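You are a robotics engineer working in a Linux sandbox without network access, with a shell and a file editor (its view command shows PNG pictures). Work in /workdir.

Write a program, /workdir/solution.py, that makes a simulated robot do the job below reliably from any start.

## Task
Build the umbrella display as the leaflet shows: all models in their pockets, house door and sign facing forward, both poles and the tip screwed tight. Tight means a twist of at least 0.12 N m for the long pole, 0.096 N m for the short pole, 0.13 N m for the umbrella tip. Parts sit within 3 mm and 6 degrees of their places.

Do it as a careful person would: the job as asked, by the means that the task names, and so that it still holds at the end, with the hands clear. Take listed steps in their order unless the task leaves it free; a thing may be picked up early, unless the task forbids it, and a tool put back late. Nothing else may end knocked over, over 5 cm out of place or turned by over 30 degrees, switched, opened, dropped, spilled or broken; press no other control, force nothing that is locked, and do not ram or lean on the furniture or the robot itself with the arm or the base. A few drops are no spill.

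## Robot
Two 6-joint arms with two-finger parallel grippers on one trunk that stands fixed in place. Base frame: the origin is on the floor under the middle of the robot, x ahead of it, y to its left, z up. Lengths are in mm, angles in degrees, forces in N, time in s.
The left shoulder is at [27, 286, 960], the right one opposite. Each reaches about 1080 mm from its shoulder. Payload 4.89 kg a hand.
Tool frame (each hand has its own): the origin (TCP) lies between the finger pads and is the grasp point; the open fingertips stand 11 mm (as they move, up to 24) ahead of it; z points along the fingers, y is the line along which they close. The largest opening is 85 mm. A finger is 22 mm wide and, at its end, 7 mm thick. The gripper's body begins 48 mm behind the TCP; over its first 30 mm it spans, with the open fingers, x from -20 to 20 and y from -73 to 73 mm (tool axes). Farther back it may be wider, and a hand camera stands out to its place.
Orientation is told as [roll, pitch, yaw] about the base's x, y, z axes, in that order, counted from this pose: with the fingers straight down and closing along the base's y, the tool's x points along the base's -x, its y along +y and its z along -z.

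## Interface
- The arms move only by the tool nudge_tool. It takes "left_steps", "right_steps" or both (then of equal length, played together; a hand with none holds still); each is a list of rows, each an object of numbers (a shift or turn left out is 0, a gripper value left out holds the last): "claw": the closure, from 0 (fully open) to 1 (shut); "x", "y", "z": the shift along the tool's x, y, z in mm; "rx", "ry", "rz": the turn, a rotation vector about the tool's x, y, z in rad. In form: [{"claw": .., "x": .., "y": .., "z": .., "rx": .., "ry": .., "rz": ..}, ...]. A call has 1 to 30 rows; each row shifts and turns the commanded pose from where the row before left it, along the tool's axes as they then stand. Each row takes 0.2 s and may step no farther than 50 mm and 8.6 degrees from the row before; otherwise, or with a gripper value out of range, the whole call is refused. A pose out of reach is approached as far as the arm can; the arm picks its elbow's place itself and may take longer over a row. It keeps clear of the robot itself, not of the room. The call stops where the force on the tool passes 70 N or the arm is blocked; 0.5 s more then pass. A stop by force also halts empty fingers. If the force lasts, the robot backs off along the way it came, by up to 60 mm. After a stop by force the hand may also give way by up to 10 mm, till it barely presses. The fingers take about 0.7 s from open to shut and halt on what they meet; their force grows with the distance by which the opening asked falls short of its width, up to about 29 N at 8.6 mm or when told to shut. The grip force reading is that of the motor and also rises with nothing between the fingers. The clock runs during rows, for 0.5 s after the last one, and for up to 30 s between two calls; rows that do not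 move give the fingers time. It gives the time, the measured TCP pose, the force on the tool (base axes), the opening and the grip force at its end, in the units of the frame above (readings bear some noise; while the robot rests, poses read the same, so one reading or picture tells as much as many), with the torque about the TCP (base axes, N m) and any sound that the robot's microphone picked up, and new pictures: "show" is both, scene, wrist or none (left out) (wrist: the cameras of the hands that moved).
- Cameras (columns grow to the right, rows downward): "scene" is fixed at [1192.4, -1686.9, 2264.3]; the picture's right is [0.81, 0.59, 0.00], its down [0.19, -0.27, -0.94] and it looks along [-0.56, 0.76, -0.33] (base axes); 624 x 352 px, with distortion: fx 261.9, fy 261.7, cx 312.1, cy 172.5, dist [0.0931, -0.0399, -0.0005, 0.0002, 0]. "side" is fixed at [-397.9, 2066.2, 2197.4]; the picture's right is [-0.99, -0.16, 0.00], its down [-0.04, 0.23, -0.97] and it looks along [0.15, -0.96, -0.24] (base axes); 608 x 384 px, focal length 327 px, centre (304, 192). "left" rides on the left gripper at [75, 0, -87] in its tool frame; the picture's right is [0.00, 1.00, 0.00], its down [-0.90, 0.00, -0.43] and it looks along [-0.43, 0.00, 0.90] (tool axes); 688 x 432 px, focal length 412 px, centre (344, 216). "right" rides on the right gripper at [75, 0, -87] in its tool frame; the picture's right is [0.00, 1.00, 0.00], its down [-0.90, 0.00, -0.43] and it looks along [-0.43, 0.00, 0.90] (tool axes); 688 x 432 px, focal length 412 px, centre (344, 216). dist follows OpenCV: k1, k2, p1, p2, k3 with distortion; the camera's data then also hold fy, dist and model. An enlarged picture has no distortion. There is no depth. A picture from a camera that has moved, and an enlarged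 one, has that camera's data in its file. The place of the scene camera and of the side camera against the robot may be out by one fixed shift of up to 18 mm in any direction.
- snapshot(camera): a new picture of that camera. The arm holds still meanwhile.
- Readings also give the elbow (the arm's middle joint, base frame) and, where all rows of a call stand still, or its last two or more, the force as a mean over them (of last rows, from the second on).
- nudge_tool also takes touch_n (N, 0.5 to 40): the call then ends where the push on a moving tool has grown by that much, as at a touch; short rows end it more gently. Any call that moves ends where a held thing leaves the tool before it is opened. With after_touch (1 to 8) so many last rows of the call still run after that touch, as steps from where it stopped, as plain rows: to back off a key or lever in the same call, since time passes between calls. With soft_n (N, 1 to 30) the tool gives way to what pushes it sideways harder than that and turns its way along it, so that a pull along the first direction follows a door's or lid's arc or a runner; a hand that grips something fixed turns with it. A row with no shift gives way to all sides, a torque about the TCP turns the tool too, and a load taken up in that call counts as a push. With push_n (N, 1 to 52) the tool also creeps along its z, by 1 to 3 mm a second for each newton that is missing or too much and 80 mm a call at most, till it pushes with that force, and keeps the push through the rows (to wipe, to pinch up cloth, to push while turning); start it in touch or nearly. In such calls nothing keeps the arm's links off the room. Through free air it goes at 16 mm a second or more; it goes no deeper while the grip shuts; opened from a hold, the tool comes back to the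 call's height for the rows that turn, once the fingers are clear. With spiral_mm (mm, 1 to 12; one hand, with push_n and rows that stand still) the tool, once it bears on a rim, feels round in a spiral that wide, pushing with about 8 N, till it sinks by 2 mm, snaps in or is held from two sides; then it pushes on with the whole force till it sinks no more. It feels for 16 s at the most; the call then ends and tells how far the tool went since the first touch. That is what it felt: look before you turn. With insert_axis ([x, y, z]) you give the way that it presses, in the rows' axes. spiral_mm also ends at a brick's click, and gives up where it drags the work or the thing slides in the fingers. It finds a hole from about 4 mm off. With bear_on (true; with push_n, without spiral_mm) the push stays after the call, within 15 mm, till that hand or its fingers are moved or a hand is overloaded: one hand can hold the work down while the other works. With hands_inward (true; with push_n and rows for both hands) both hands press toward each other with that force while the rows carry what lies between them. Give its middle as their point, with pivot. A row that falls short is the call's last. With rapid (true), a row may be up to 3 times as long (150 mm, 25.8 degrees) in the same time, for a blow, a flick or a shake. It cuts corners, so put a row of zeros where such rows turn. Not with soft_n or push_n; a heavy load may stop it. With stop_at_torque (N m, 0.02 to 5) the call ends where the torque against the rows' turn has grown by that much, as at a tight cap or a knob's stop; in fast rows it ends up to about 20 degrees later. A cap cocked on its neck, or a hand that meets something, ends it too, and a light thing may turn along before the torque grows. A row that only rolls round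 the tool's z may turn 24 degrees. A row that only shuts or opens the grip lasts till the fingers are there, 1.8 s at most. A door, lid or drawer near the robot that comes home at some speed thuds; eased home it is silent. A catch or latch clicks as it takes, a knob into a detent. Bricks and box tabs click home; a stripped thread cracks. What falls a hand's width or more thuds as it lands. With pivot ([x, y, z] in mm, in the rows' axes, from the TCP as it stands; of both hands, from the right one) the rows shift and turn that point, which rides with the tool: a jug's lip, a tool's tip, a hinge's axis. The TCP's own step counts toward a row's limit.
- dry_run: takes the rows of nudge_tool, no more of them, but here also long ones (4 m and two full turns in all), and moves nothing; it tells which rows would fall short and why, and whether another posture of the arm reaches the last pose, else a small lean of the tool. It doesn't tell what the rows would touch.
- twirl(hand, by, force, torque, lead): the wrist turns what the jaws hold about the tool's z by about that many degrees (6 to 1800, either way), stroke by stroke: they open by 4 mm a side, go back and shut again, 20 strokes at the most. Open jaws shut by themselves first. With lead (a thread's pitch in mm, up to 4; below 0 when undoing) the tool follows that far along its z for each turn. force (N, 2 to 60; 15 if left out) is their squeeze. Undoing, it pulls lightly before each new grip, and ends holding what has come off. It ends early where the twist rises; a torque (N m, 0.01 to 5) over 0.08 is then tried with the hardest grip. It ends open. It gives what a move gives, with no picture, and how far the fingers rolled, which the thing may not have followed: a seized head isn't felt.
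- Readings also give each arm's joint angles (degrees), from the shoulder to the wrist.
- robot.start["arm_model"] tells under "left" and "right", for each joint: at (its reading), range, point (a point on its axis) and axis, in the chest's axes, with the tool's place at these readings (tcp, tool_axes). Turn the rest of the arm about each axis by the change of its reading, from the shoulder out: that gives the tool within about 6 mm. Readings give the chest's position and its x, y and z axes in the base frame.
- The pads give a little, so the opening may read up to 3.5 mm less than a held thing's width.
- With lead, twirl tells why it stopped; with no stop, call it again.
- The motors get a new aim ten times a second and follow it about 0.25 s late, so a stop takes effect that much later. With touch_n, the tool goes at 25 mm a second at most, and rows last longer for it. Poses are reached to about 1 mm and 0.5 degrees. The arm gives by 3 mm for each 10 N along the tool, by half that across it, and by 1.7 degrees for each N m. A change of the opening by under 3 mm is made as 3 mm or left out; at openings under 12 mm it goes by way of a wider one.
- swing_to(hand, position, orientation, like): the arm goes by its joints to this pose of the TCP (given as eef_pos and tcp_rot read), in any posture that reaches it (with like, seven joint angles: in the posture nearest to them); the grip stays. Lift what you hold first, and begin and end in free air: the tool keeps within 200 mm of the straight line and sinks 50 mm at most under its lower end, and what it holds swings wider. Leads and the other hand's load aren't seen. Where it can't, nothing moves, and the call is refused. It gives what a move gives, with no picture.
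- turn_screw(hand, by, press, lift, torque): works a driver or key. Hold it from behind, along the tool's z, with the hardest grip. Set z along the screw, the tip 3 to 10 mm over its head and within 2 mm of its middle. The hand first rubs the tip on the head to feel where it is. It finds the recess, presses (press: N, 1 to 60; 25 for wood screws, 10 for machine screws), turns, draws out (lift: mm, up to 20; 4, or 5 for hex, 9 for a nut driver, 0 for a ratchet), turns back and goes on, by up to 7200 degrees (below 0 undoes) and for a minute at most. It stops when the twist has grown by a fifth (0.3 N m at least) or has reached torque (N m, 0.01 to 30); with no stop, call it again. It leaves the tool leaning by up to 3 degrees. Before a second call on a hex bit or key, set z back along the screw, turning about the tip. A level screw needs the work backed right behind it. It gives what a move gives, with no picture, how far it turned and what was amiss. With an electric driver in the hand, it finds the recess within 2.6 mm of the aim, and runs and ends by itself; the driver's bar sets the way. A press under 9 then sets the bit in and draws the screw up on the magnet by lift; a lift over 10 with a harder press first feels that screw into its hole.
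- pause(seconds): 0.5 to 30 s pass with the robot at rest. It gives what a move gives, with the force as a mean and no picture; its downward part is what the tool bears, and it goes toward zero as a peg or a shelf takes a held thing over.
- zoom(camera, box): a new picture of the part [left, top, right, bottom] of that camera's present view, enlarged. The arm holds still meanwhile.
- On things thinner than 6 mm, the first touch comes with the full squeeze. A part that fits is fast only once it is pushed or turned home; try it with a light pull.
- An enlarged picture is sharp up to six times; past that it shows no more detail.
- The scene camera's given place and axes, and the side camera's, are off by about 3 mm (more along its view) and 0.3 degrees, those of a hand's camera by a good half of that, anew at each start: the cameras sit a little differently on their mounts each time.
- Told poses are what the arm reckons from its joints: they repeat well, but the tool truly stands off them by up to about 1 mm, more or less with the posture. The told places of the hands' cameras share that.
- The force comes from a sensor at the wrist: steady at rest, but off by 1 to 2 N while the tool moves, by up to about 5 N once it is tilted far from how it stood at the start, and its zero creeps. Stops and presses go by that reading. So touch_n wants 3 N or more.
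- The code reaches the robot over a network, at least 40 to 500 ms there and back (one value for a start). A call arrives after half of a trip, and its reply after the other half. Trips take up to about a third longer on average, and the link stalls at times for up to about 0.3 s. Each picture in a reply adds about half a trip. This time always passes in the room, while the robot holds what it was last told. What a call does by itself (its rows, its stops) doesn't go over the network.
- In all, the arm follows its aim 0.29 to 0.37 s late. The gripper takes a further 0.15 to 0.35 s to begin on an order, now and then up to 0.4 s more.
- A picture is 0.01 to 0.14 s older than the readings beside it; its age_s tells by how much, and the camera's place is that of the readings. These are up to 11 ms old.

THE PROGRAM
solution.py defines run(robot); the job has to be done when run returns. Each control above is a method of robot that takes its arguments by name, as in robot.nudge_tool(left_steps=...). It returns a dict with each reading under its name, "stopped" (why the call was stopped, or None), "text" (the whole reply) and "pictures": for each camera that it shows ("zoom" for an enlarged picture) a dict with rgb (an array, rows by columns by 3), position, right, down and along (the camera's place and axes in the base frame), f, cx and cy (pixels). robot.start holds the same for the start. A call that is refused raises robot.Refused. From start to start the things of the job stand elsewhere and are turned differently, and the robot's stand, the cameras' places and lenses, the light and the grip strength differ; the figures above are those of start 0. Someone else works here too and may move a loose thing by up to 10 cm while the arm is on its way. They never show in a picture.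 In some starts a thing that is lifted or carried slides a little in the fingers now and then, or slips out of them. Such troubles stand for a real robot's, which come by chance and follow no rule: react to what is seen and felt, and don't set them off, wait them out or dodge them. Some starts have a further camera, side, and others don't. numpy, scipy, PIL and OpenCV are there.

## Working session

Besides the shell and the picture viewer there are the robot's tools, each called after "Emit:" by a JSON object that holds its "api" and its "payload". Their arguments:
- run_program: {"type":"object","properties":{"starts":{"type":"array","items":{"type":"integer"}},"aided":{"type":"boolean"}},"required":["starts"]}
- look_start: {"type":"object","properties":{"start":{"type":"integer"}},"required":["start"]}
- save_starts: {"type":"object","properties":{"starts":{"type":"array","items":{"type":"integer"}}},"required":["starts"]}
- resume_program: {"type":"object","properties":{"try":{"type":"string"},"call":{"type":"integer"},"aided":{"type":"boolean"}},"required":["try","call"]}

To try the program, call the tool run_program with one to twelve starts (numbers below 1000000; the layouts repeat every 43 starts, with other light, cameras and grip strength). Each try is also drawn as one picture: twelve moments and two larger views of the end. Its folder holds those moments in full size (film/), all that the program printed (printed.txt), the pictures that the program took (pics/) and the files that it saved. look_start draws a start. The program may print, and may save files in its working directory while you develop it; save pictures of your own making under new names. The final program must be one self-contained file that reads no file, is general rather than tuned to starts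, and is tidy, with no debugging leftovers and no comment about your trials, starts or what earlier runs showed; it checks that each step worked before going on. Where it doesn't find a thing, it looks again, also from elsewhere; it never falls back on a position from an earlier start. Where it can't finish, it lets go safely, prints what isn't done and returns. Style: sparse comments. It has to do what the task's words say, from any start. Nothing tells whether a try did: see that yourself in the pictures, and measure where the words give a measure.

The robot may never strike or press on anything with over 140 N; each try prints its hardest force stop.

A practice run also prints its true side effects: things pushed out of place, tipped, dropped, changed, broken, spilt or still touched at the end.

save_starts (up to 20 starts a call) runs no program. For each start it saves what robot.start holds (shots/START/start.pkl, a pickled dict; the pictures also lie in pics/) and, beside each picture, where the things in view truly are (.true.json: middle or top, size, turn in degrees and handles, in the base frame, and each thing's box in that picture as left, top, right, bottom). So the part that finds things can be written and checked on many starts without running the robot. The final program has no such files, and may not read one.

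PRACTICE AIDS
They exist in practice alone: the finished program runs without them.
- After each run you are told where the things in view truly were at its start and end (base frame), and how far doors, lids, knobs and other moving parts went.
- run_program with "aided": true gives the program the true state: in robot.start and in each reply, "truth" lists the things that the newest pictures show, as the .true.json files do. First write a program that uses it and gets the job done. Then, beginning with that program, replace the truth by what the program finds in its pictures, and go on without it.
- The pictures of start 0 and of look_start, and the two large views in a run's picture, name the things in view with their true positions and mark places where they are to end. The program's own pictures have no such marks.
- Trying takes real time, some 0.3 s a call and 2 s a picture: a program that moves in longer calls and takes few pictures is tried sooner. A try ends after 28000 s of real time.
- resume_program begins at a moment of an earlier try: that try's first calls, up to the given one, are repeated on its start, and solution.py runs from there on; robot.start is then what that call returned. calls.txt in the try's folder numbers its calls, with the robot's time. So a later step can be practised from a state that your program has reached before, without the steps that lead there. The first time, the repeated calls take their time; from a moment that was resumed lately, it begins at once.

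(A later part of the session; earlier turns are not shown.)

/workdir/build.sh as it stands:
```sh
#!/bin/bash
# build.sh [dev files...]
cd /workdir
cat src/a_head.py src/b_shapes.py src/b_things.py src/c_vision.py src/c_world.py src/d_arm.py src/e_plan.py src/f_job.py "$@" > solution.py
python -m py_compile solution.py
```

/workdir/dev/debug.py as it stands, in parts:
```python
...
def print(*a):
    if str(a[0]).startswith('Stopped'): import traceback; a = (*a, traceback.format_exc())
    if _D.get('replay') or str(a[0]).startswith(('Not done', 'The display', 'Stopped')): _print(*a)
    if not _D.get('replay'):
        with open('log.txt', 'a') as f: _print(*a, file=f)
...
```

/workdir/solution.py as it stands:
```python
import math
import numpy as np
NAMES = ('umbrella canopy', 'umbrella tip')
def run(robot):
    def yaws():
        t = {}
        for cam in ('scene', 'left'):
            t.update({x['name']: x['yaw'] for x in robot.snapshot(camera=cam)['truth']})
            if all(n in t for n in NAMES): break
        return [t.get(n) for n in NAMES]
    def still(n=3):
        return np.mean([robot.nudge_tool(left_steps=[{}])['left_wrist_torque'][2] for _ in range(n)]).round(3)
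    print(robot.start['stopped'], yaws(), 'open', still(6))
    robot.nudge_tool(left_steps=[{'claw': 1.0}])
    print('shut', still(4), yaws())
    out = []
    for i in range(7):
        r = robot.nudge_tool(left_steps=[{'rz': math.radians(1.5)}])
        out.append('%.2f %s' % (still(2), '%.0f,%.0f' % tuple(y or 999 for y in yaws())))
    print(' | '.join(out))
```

Emit:
{"api": "resume_program", "payload": {"try": "048_start173", "call": 494, "aided": true}}

```text
start 173: the program ran to its end; ended at 1336 s after 41 calls; force stops 0; side effects: ud tip is still touched; picture: runs/049_start173/film.png
truly, at the start (base frame, mm): display house middle [609.0, 105.0, 763.0], turned 81.0 degrees; display boat middle [590.0, -33.0, 755.0], turned -162.0 degrees; display car middle [686.0, -97.0, 755.0], turned 104.0 degrees; display sign middle [581.0, 419.0, 760.0], turned 118.0 degrees; umbrella canopy middle [776.0, 376.0, 768.0], turned -97.0 degrees; long pole middle [865.0, -107.0, 789.0], turned -92.0 degrees; short pole middle [867.0, -55.0, 788.0], turned -92.0 degrees; umbrella tip middle [710.0, 27.0, 749.0], turned 19.0 degrees; display base middle [770.0, 155.0, 759.0], turned -90.0 degrees; antenna middle [795.0, 575.0, 778.0], turned -90.0 degrees; leaflet middle [1054.0, 232.0, 873.0], turned -87.0 degrees; plug-in holder middle [760.0, 608.0, 750.0], turned -90.0 degrees; driving monitor middle [695.0, 630.0, 768.0], turned -90.0 degrees; driving monitor middle [760.0, 630.0, 768.0], turned -90.0 degrees; driving monitor middle [825.0, 630.0, 768.0], turned -90.0 degrees; pole board middle [867.0, -55.0, 753.0], turned -92.0 degrees
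truly, at the end (base frame, mm): display house middle [802.0, 209.0, 777.0], turned -90.0 degrees; display boat middle [805.0, 103.0, 769.0], turned -90.0 degrees; display car middle [745.0, 155.0, 769.0], turned -90.0 degrees; display sign middle [702.0, 155.0, 774.0], turned -90.0 degrees; umbrella canopy middle [790.0, 155.0, 880.0], turned -97.0 degrees; long pole middle [790.0, 155.0, 809.0], turned -101.0 degrees; umbrella tip middle [790.0, 155.0, 923.0], turned 119.0 degrees; display base middle [770.0, 155.0, 759.0], turned -90.0 degrees; leaflet middle [1054.0, 232.0, 873.0], turned -87.0 degrees; pole board middle [867.0, -55.0, 753.0], turned -92.0 degrees; antenna middle [795.0, 575.0, 778.0], turned -90.0 degrees
the twist at the wrist rose to the torque asked for [-93.0, 125.0] open -0.01
shut -0.002 [-93.0, 125.0]
0.11 -93,125 | 0.10 -94,124 | 0.12 -94,123 | 0.12 -95,122 | 0.14 -96,121 | 0.14 -97,120 | 0.13 -97,119
```

Emit:
{"api": "resume_program", "payload": {"try": "048_start162", "call": 384, "aided": true}}

```text
start 162: the program ran to its end; ended at 1127 s after 41 calls; force stops 0; side effects: ud tip is still touched; picture: runs/050_start162/film.png
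truly, at the start (base frame, mm): display house middle [772.0, -121.0, 763.0], turned 117.0 degrees; display boat middle [578.0, 114.0, 755.0], turned 161.0 degrees; display car middle [594.0, 2.0, 755.0], turned 9.0 degrees; display sign middle [654.0, 403.0, 760.0], turned -83.0 degrees; foot ring middle [701.0, -78.0, 745.0], turned -79.0 degrees; umbrella canopy middle [809.0, 314.0, 768.0], turned 90.0 degrees; long pole middle [852.0, -146.0, 789.0], turned -113.0 degrees; short pole middle [872.0, -98.0, 788.0], turned -113.0 degrees; umbrella tip middle [737.0, -207.0, 755.0], turned 17.0 degrees; display base middle [770.0, 105.0, 759.0], turned -90.0 degrees; memory stick middle [725.0, 525.0, 773.0], turned -90.0 degrees; antenna middle [795.0, 525.0, 778.0], turned -90.0 degrees; driving monitor middle [695.0, 580.0, 768.0], turned -90.0 degrees
truly, at the end (base frame, mm): display house middle [802.0, 159.0, 777.0], turned -90.0 degrees; display boat middle [804.0, 53.0, 769.0], turned -90.0 degrees; display car middle [745.0, 105.0, 769.0], turned -90.0 degrees; display sign middle [701.0, 105.0, 774.0], turned -90.0 degrees; foot ring middle [790.0, 105.0, 765.0], turned -49.0 degrees; umbrella canopy middle [790.0, 105.0, 880.0], turned 87.0 degrees; long pole middle [790.0, 105.0, 809.0], turned -131.0 degrees; short pole middle [790.0, 105.0, 879.0], turned -83.0 degrees; display base middle [770.0, 105.0, 759.0], turned -90.0 degrees; pole board middle [872.0, -98.0, 753.0], turned -113.0 degrees; leaflet middle [1085.0, 55.0, 873.0], turned -90.0 degrees; antenna middle [795.0, 525.0, 778.0], turned -90.0 degrees
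the twist at the wrist rose to the torque asked for [91.0, -24.0] open -0.017
shut -0.018 [91.0, -24.0]
0.07 90,-25 | 0.07 90,-26 | 0.09 89,-26 | 0.09 89,-27 | 0.09 88,-28 | 0.09 87,-29 | 0.09 87,-29
```

Emit:
{"api": "resume_program", "payload": {"try": "048_start171", "call": 428, "aided": true}}

```text
start 171: the program ran to its end; ended at 1294 s after 41 calls; force stops 0; side effects: ud tip is still touched; picture: runs/051_start171/film.png
truly, at the start (base frame, mm): display house middle [632.0, 43.0, 763.0], turned -106.0 degrees; display boat middle [679.0, -247.0, 755.0], turned 116.0 degrees; display car middle [672.0, -163.0, 755.0], turned 58.0 degrees; display sign middle [588.0, 203.0, 760.0], turned -74.0 degrees; foot ring middle [633.0, -32.0, 745.0], turned -116.0 degrees; umbrella canopy middle [776.0, 274.0, 768.0], turned -6.0 degrees; long pole middle [833.0, -205.0, 789.0], turned -102.0 degrees; short pole middle [844.0, -154.0, 788.0], turned -102.0 degrees; umbrella tip middle [922.0, 149.0, 749.0], turned 47.0 degrees; memory stick middle [725.0, 475.0, 773.0], turned -90.0 degrees; antenna middle [795.0, 475.0, 778.0], turned -90.0 degrees; driving monitor middle [695.0, 530.0, 768.0], turned -90.0 degrees; driving monitor middle [760.0, 530.0, 768.0], turned -90.0 degrees; plug-in holder middle [760.0, 508.0, 750.0], turned -90.0 degrees; driving monitor middle [825.0, 530.0, 768.0], turned -90.0 degrees; display base middle [770.0, 55.0, 759.0], turned -90.0 degrees
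truly, at the end (base frame, mm): display house middle [802.0, 109.0, 777.0], turned -90.0 degrees; display boat middle [804.0, 3.0, 769.0], turned -90.0 degrees; display car middle [744.0, 55.0, 769.0], turned -90.0 degrees; display sign middle [701.0, 55.0, 774.0], turned -90.0 degrees; umbrella canopy middle [790.0, 55.0, 880.0], turned -94.0 degrees; umbrella tip middle [790.0, 54.0, 923.0], turned -115.0 degrees; display base middle [770.0, 55.0, 759.0], turned -90.0 degrees; leaflet middle [1049.0, 28.0, 873.0], turned -90.0 degrees; pole board middle [844.0, -154.0, 753.0], turned -102.0 degrees; antenna middle [795.0, 475.0, 778.0], turned -90.0 degrees
the twist at the wrist rose to the torque asked for [-89.0, -110.0] open 0.038
shut 0.04 [-89.0, -110.0]
0.12 -90,-111 | 0.14 -91,-112 | 0.15 -91,-112 | 0.14 -92,-113 | 0.14 -92,-114 | 0.16 -93,-114 | 0.15 -94,-115
```

```bash
cd /workdir; for d in runs/033_* runs/034_* runs/035_* runs/036_* runs/038_* runs/039_* runs/042_* runs/046_* runs/047_*; do n=$(wc -c < $d/printed.txt); if [ $n -lt 3000 ] && [ $n -gt 60 ]; then echo "== $d"; cut -c1-900 $d/printed.txt; fi; done
```

```text
== runs/033_start112
[-172.0, -103.0, -88.0, 108.0]
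{'by': 1020, 'force': 15, 'torque': 0.06} 410.0 5 the twist at the wrist rose to the torque asked for [-172.0, -94.0, -79.0, 47.0]
{'by': 6, 'force': 60, 'torque': 0.16} 0.0 2 the twist at the wrist rose to the torque asked for [-172.0, -100.0, -85.0, 42.0]
{'by': 6, 'force': 60, 'torque': 0.16} 0.0 2 the twist at the wrist rose to the torque asked for [-172.0, -102.0, -87.0, 39.0]
{'by': 6, 'force': 60, 'torque': 0.16} 0.0 2 the twist at the wrist rose to the torque asked for [-171.0, -104.0, -88.0, 38.0]
{'by': 90, 'force': 15, 'torque': 0.14} 1.0 2 the twist at the wrist rose to the torque asked for [-171.0, -104.0, -89.0, 36.0]
{'by': 90, 'force': 15, 'torque': 0.16} 1.0 2 the twist at the wrist rose to the torque asked for [-173.0, -106.0, -90.0, 33.0]
{'by': 90, 'force': 15, 'torque': 0.18} 0.0 2 the twist at the wrist rose to the torque asked for [-174.0, -107.0, -92.0, 29.0]
{'by': 90, 'force': 15, 'torque': 0.18} 0.0 2 the twist at the wrist rose to the torque asked for [-174.0, -108.0, -93.0, 27.0]
{'by': 90, 'force': 15, 'torque': 0.22} 0.0 2 the twist at the wrist rose to the torque asked for [-175.0, -109.0, -93.0, 27.0]
== runs/034_start112
{'by': 385, 'force': 15, 'torque': 0.06} 385.0 3  [None, None, -88.0, 84.0]
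[21.8, 45.9, 0.0, 55.3, 100.3, 90.4, -142.5] [-0.9, -0.5, -164.3]
0 -166.9 0.04 
1 -169.6 0.03 [None, None, -88.0, 78.0]
2 -171.7 0.03 
3 -174.4 0.02 [None, None, -88.0, 73.0]
4 -177.0 0.03 
5 -179.2 0.04 [None, None, -88.0, 69.0]
6 178.2 0.04 
7 175.7 0.04 [None, None, -88.0, 64.0]
8 173.1 0.04 
9 170.6 0.04 [None, None, -88.0, 58.0]
10 168.1 0.07 
11 165.6 0.07 [None, None, -88.0, 53.0]
12 163.1 0.1 
13 163.1 0.08 [None, None, -88.0, 51.0]
14 162.8 0.09 
15 162.6 0.03 [None, None, -89.0, 51.0]
16 162.7 0.04 
17 162.2 -0.02 [None, None, -89.0, 50.0]
18 162.3 0.01 
19 162.3 0.0 [None, None, -89.0, 50.0]
20 162.0 -0.01 
21 162.0 -0.02 [None, None, -89.0, 50.0]
22 162.0 -0.03 
23 161.8 -0.03 [None, None, -90.0, 50.0]
24 161.8 -0.03 
25 161.4 0.01 [None, None, -90.0, 49.0]
26 161.3 -0.04 
27 161.4 -0.02 [None, None, -90.0, 49.0]
0 163.0 -0.06 
1 165.1 -0.04 [None, None, -89.0, 53.0]
2 167.2 -0.02 
3 169.3 -0.01 [None, None, -88.0, 57.0]
4 171.1 0.01 
5 173.2 0.0 [None, None, -88.0, 61.0]
6 174.9 0.01 
7 177.1 0.03 [None, None, -88.0, 65.0]
== runs/035_start112
{'by': 385, 'force': 15, 'torque': 0.06} 385.0 3  [None, None, -88.0, 84.0]
[21.8, 45.9, 0.0, 55.3, 100.3, 90.4, -142.5] [-0.9, -0.5, -164.3]
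0 -70.0 0.04 [None, None, -88.0, 66.0]
1 -72.5 0.01 [None, None, -88.0, 64.0]
2 -74.6 0.03 [None, None, -88.0, 61.0]
3 -77.2 0.04 [None, None, -88.0, 59.0]
4 -79.7 0.07 [None, None, -88.0, 56.0]
5 -82.2 0.06 [None, None, -88.0, 54.0]
6 -84.8 0.1 [None, None, -88.0, 52.0]
7 -87.3 0.1 [None, None, -89.0, 49.0]
8 -89.7 0.12 [None, None, -89.0, 47.0]
9 -92.2 0.11 [None, None, -89.0, 46.0]
10 -94.7 0.1 [None, None, -90.0, 46.0]
11 -97.1 0.08 [None, None, -90.0, 45.0]
12 -99.9 0.08 [None, None, -90.0, 45.0]
13 -102.4 0.07 [None, None, -90.0, 45.0]
14 -104.8 0.08 [None, None, -90.0, 45.0]
15 -107.2 0.07 [None, None, -90.0, 45.0]
16 -109.8 0.09 [None, None, -90.0, 45.0]
17 -112.4 0.11 [None, None, -90.0, 45.0]
18 -114.8 0.13 [None, None, -92.0, 43.0]
19 -117.2 0.13 [None, None, -94.0, 41.0]
20 -119.6 0.13 [None, None, -95.0, 39.0]
21 -122.0 0.15 [None, None, -95.0, 37.0]
0 -120.7 -0.04 [None, None, -95.0, 38.0]
1 -118.7 -0.05 [None, None, -93.0, 39.0]
2 -116.7 -0.04 [None, None, -91.0, 41.0]
3 -114.6 -0.05 [None, None, -89.0, 43.0]
4 -112.6 -0.06 [None, None, -88.0, 45.0]
5 -110.7 -0.04 [None, None, -86.0, 47.0]
6 -108.7 -0.04 [None, None, -84.0, 49.0]
7 -106.7 -0.04 [None, None, -82.0, 50.0]
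== runs/036_start112
[-172.0, -45.0]
{'by': 370, 'force': 15, 'torque': 0.06} 370.0 3  [-172.0, -55.0]
roll 19.9 open 0.016
-5:0.03/0.03 -172,-58 | -8:0.02/0.01 -172,-61 | -11:0.04/0.03 -172,-64 | -14:0.03/0.04 -172,-67 | -17:0.04/0.03 -172,-70 | -20:0.04/0.04 -172,-73 | -23:0.03/0.02 -172,-76 | -26:0.03/0.03 -172,-79 | -29:0.05/0.04 -172,-82 | -31:0.08/0.07 -172,-84 | -35:0.09/0.07 -172,-88 | -37:0.12/0.10 -172,-90 | -40:0.14/0.06 -172,-93 | -44:0.17/0.13 -173,-96 | -46:0.17/0.13 -173,-99 | -50:0.19/0.14 -173,-102
open 0.028
{'by': 200, 'force': 15, 'torque': 0.21} 0.0 2 the twist at the wrist rose to the torque asked for [-173.0, -105.0]
roll -30.3 open 0.02
-49:-0.13/-0.04 -173,-102 | -46:-0.11/-0.01 -172,-99 | -43:-0.08/-0.01 -172,-96 | -40:-0.10/-0.03 -171,-93 | -37:-0.08/-0.01 -171,-91 | -34:-0.07/-0.03 -171,-88 | -31:-0.05/-0.01 -171,-84 | -28:-0.05/-0.03 -170,-81 | -25:-0.03/-0.01 -170,-79 | -22:-0.01/0.01 -170,-76 | -19:-0.01/-0.01 -170,-73 | -16:0.01/0.01 -170,-70 | -13:0.01/0.01 -170,-67 | -10:0.00/0.01 -170,-64
open 0.01
== runs/038_start136
[-117.0, -72.0, 91.0, -130.0]
{'by': 1020, 'force': 15, 'torque': 0.185} 428.0 5 1297.2 -15.3 [789.9, 104.5, 935.6] t the wrist rose to the torque asked for [-117.0, -72.0, 91.0, 173.0]
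{'by': 90, 'force': 15, 'torque': 0.185} 0.0 2 1310.3 -21.6 [789.9, 104.6, 935.6] t the wrist rose to the torque asked for [-117.0, -71.0, 91.0, 168.0]
{'by': 90, 'force': 15, 'torque': 0.185} 1.0 2 1323.5 -25.9 [789.9, 104.7, 935.7] t the wrist rose to the torque asked for [-118.0, -74.0, 89.0, 164.0]
{'by': 90, 'force': 15, 'torque': 0.185} 0.0 2 1336.2 -28.7 [789.9, 104.7, 935.6] t the wrist rose to the torque asked for [-119.0, -75.0, 87.0, 161.0]
{'by': 90, 'force': 60, 'torque': 0.185} 0.0 2 1350.1 -32.0 [789.9, 104.7, 935.6] t the wrist rose to the torque asked for [-120.0, -77.0, 86.0, 158.0]
{'by': 90, 'force': 15, 'torque': 0.22} 0.0 2 1363.3 -33.5 [789.9, 104.8, 935.6] t the wrist rose to the torque asked for [-121.0, -77.0, 86.0, 157.0]
{'by': 90, 'force': 15, 'torque': 0.25} 0.0 2 1375.9 -35.4 [789.9, 104.8, 935.6] t the wrist rose to the torque asked for [-121.0, -77.0, 85.0, 156.0]
== runs/039_start136
{'by': 1020, 'force': 15, 'torque': 0.185} 415.0 5 t the wrist rose to the torque asked for [90.0, 174.0]
-26:-0.10 92,176 | -24:-0.10 95,178 | -21:-0.11 97,-179 | -19:-0.09 99,-177 | -16:-0.09 102,-174 | -14:-0.13 104,-172 | -11:-0.07 107,-169 | -9:-0.06 109,-167 | -6:-0.03 111,-165 | -4:-0.02 114,-162 | -1:-0.02 116,-159 | 1:-0.01 119,-157 | 4:0.01 121,-154 | 7:0.03 124,-152
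4:0.04 122,-154 | 2:0.07 119,-157 | -1:0.09 117,-159 | -3:0.07 114,-162 | -6:0.12 112,-164 | -8:0.13 109,-166 | -11:0.14 107,-169 | -13:0.15 105,-171 | -15:0.15 102,-173 | -18:0.18 100,-176 | -21:0.19 97,-178 | -23:0.21 95,179 | -26:0.18 93,177 | -28:0.23 91,175 | -31:0.20 90,173 | -33:0.26 90,171 | -36:0.30 89,169 | -38:0.26 88,167 | -40:0.35 88,166 | -43:0.33 87,164 | -45:0.35 86,161 | -48:0.38 84,159
open 0.044
== runs/042_start157
[91.0, 172.0] open -0.007 [6.6, 32.9, 0.0, 78.2, 112.1, 89.8, 18.4]
shut 0.022 [91.0, 172.0]
10:0.19 91,171 | 8:0.17 90,171 | 6:0.16 90,170 | 4:0.15 89,170 | 2:0.14 89,170 | 0:0.14 89,169 | -2:0.15 88,169 | -4:0.13 88,168 | -6:0.13 88,168 | -8:0.13 88,168 | -10:0.14 87,168 | -12:0.11 87,167
open -0.02
20.0 the twist at the wrist rose to the torque asked for [87.0, 167.0]
0.0 the twist at the wrist rose to the torque asked for [87.0, 167.0]
== runs/046_start40
[-71.0, 92.0, 19.0]
15 0.17 414.0 5 the twist at the wrist rose to the torque asked for [-74.0, 89.0, -51.0]
0.15 -52.0 | 0.17 -54.0 | 0.16 -56.0 | 0.25 -56.0 | 0.27 -57.0 | 0.30 -57.0 | 0.27 -58.0 | 0.31 -59.0 | 0.31 -59.0 | 0.26 -60.0 | 0.28 -61.0 | 0.22 -61.0
== runs/047_start40
[-71.0, -33.0, 92.0, 19.0]
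15 0.2 420.0 5 the twist at the wrist rose to the torque asked for [-75.0, -41.0, 84.0, -59.0]
0.26 [-75, -42, 83, -60] | 0.29 [-76, -42, 83, -61] | 0.29 [-76, -43, 82, -61] | 0.29 [-76, -43, 82, -62] | 0.30 [-77, -43, 81, -62] | 0.26 [-77, -44, 81, -63] | 0.26 [-77, -44, 80, -64] | 0.26 [-78, -44, 80, -64]
```

```bash
cd /workdir; cat dev/e_pole.py
```

```text
import math
import numpy as np
NAMES = ('long pole', 'short pole')
def run(robot):
    def yaws():
        t = {}
        for cam in ('left', 'scene'):
            t.update({x['name']: x['yaw'] for x in robot.snapshot(camera=cam)['truth']})
            if all(n in t for n in NAMES): break
        return [t.get(n) for n in NAMES]
    def tw(**k):
        r = robot.twirl(hand='left', lead=1.25, **k)
        print(k, r['fingers rolled'], r['strokes'], (r['stopped'] or '')[:110], yaws())
        return r
    def still(n=3):
        return np.mean([robot.nudge_tool(left_steps=[{}])['left_wrist_torque'][2] for _ in range(n)]).round(3)
    def centre(r, to):
        d = r['left_joint angles'][6] - to
        n = max(1, math.ceil(abs(d) / 20))
        r = robot.nudge_tool(left_steps=[{'rz': math.radians(d / n)}] * n + [{}] * 2)
        print('roll', r['left_joint angles'][6], 'open', still(5))
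    def steps(n, d):
        out = []
        for i in range(n):
            r = robot.nudge_tool(left_steps=[{'rz': math.radians(d)}, {}])
            out.append('%.0f:%.2f/%.2f %s' % (r['left_tcp_rot'][2], r['left_wrist_torque'][2], still(2), '%.0f,%.0f' % tuple(y or 999 for y in yaws())))
        print(' | '.join(out))
    print(yaws())
    r = tw(by=370, force=15, torque=0.06)
    centre(r, 20)
    robot.nudge_tool(left_steps=[{'claw': 1.0}])
    steps(16, 3)
    robot.nudge_tool(left_steps=[{'claw': 0.7}])
    print('open', still(5))
    r = tw(by=200, force=15, torque=0.21)
    centre(r, -30)
    robot.nudge_tool(left_steps=[{'claw': 1.0}])
    steps(14, -3)
    robot.nudge_tool(left_steps=[{'claw': 0.7}])
    print('open', still(5))
```

```bash
cd /workdir && cat > dev/e_tip6.py <<'EOF'
import math
import numpy as np
def run(robot):
    def yaws(r):
        t = {x['name']: x['yaw'] for x in r['truth']}
        return t.get('umbrella canopy', 999), t.get('umbrella tip', 999)
    zero = np.mean([robot.nudge_tool(left_steps=[{}])['left_wrist_torque'][2] for _ in range(10)])
    r = robot.nudge_tool(left_steps=[{'claw': 1.0}], show='both')
    c0, t0 = yaws(r)
    print('zero %.3f' % zero, c0, t0, r['left_grip_force'])
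    out = []
    for i in range(8):
        r = robot.nudge_tool(left_steps=[{'rz': math.radians(3.5)}], show='both')
        c, t = yaws(r)
        out.append('%.2f tip %.0f poles %.0f' % (r['left_wrist_torque'][2] - zero, (t0 - c0 - t + c + 180) % 360 - 180, c0 - c))
    print(' | '.join(out))
EOF
cp dev/e_tip6.py solution.py
```

```text
(no output)
```

Emit:
{"api": "resume_program", "payload": {"try": "048_start173", "call": 494, "aided": true}}

```text
start 173: the program ran to its end; ended at 1322 s after 19 calls; force stops 0; side effects: ud tip is still touched; picture: runs/052_start173/film.png
truly, at the start (base frame, mm): display house middle [609.0, 105.0, 763.0], turned 81.0 degrees; display boat middle [590.0, -33.0, 755.0], turned -162.0 degrees; display car middle [686.0, -97.0, 755.0], turned 104.0 degrees; display sign middle [581.0, 419.0, 760.0], turned 118.0 degrees; umbrella canopy middle [776.0, 376.0, 768.0], turned -97.0 degrees; long pole middle [865.0, -107.0, 789.0], turned -92.0 degrees; short pole middle [867.0, -55.0, 788.0], turned -92.0 degrees; umbrella tip middle [710.0, 27.0, 749.0], turned 19.0 degrees; display base middle [770.0, 155.0, 759.0], turned -90.0 degrees; antenna middle [795.0, 575.0, 778.0], turned -90.0 degrees; leaflet middle [1054.0, 232.0, 873.0], turned -87.0 degrees; plug-in holder middle [760.0, 608.0, 750.0], turned -90.0 degrees; driving monitor middle [695.0, 630.0, 768.0], turned -90.0 degrees; driving monitor middle [760.0, 630.0, 768.0], turned -90.0 degrees; driving monitor middle [825.0, 630.0, 768.0], turned -90.0 degrees; pole board middle [867.0, -55.0, 753.0], turned -92.0 degrees
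truly, at the end (base frame, mm): display house middle [802.0, 209.0, 777.0], turned -90.0 degrees; display boat middle [805.0, 103.0, 769.0], turned -90.0 degrees; display car middle [745.0, 155.0, 769.0], turned -90.0 degrees; display sign middle [702.0, 155.0, 774.0], turned -90.0 degrees; umbrella canopy middle [790.0, 155.0, 880.0], turned -96.0 degrees; umbrella tip middle [790.0, 155.0, 923.0], turned 121.0 degrees; display base middle [770.0, 155.0, 759.0], turned -90.0 degrees; leaflet middle [1054.0, 232.0, 873.0], turned -87.0 degrees; pole board middle [867.0, -55.0, 753.0], turned -92.0 degrees
zero -0.011 -93.0 125.0 37.6
0.32 tip 0 poles 0 | 0.29 tip 0 poles 1 | 0.33 tip 1 poles 1 | 0.29 tip 1 poles 2 | 0.24 tip 1 poles 2 | 0.24 tip 1 poles 3 | 0.21 tip 1 poles 3 | 0.19 tip 1 poles 3
```

Emit:
{"api": "resume_program", "payload": {"try": "048_start162", "call": 384, "aided": true}}

```text
start 162: the program ran to its end; ended at 1115 s after 19 calls; force stops 0; side effects: ud tip is still touched; picture: runs/053_start162/film.png
truly, at the start (base frame, mm): display house middle [772.0, -121.0, 763.0], turned 117.0 degrees; display boat middle [578.0, 114.0, 755.0], turned 161.0 degrees; display car middle [594.0, 2.0, 755.0], turned 9.0 degrees; display sign middle [654.0, 403.0, 760.0], turned -83.0 degrees; foot ring middle [701.0, -78.0, 745.0], turned -79.0 degrees; umbrella canopy middle [809.0, 314.0, 768.0], turned 90.0 degrees; long pole middle [852.0, -146.0, 789.0], turned -113.0 degrees; short pole middle [872.0, -98.0, 788.0], turned -113.0 degrees; umbrella tip middle [737.0, -207.0, 755.0], turned 17.0 degrees; display base middle [770.0, 105.0, 759.0], turned -90.0 degrees; memory stick middle [725.0, 525.0, 773.0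], turned -90.0 degrees; antenna middle [795.0, 525.0, 778.0], turned -90.0 degrees; driving monitor middle [695.0, 580.0, 768.0], turned -90.0 degrees
truly, at the end (base frame, mm): display house middle [802.0, 159.0, 777.0], turned -90.0 degrees; display sign middle [701.0, 105.0, 774.0], turned -90.0 degrees; umbrella canopy middle [790.0, 105.0, 880.0], turned 87.0 degrees; umbrella tip middle [790.0, 105.0, 923.0], turned -29.0 degrees; display base middle [770.0, 105.0, 759.0], turned -90.0 degrees; pole board middle [872.0, -98.0, 753.0], turned -113.0 degrees; leaflet middle [1085.0, 55.0, 873.0], turned -90.0 degrees
zero -0.015 91.0 -24.0 31.9
0.24 tip 0 poles 1 | 0.19 tip 1 poles 1 | 0.21 tip 0 poles 2 | 0.25 tip 1 poles 2 | 0.19 tip 1 poles 3 | 0.17 tip 1 poles 3 | 0.14 tip 1 poles 3 | 0.15 tip 1 poles 4
```

Emit:
{"api": "resume_program", "payload": {"try": "048_start171", "call": 428, "aided": true}}

```text
start 171: the program ran to its end; ended at 1281 s after 19 calls; force stops 0; side effects: ud tip is still touched; picture: runs/054_start171/film.png
truly, at the start (base frame, mm): display house middle [632.0, 43.0, 763.0], turned -106.0 degrees; display boat middle [679.0, -247.0, 755.0], turned 116.0 degrees; display car middle [672.0, -163.0, 755.0], turned 58.0 degrees; display sign middle [588.0, 203.0, 760.0], turned -74.0 degrees; foot ring middle [633.0, -32.0, 745.0], turned -116.0 degrees; umbrella canopy middle [776.0, 274.0, 768.0], turned -6.0 degrees; long pole middle [833.0, -205.0, 789.0], turned -102.0 degrees; short pole middle [844.0, -154.0, 788.0], turned -102.0 degrees; umbrella tip middle [922.0, 149.0, 749.0], turned 47.0 degrees; memory stick middle [725.0, 475.0, 773.0], turned -90.0 degrees; antenna middle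 [795.0, 475.0, 778.0], turned -90.0 degrees; driving monitor middle [695.0, 530.0, 768.0], turned -90.0 degrees; driving monitor middle [760.0, 530.0, 768.0], turned -90.0 degrees; plug-in holder middle [760.0, 508.0, 750.0], turned -90.0 degrees; driving monitor middle [825.0, 530.0, 768.0], turned -90.0 degrees; display base middle [770.0, 55.0, 759.0], turned -90.0 degrees
truly, at the end (base frame, mm): display house middle [802.0, 109.0, 777.0], turned -90.0 degrees; display car middle [744.0, 55.0, 769.0], turned -90.0 degrees; display sign middle [701.0, 55.0, 774.0], turned -90.0 degrees; umbrella canopy middle [790.0, 55.0, 880.0], turned -94.0 degrees; umbrella tip middle [790.0, 55.0, 923.0], turned -115.0 degrees; display base middle [770.0, 55.0, 759.0], turned -90.0 degrees; leaflet middle [1049.0, 28.0, 873.0], turned -90.0 degrees; pole board middle [844.0, -154.0, 753.0], turned -102.0 degrees
zero 0.038 -89.0 -110.0 37.3
0.22 tip 0 poles 2 | 0.26 tip 0 poles 2 | 0.26 tip 0 poles 3 | 0.26 tip 0 poles 3 | 0.23 tip 0 poles 4 | 0.19 tip 1 poles 4 | 0.16 tip 1 poles 4 | 0.15 tip 0 poles 5
```

```bash
cd /workdir && ./build.sh && cmp solution.py final_candidate_2.py && cmp solution.py runs/048_start162/solution.py && echo same
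```

```text
same
```

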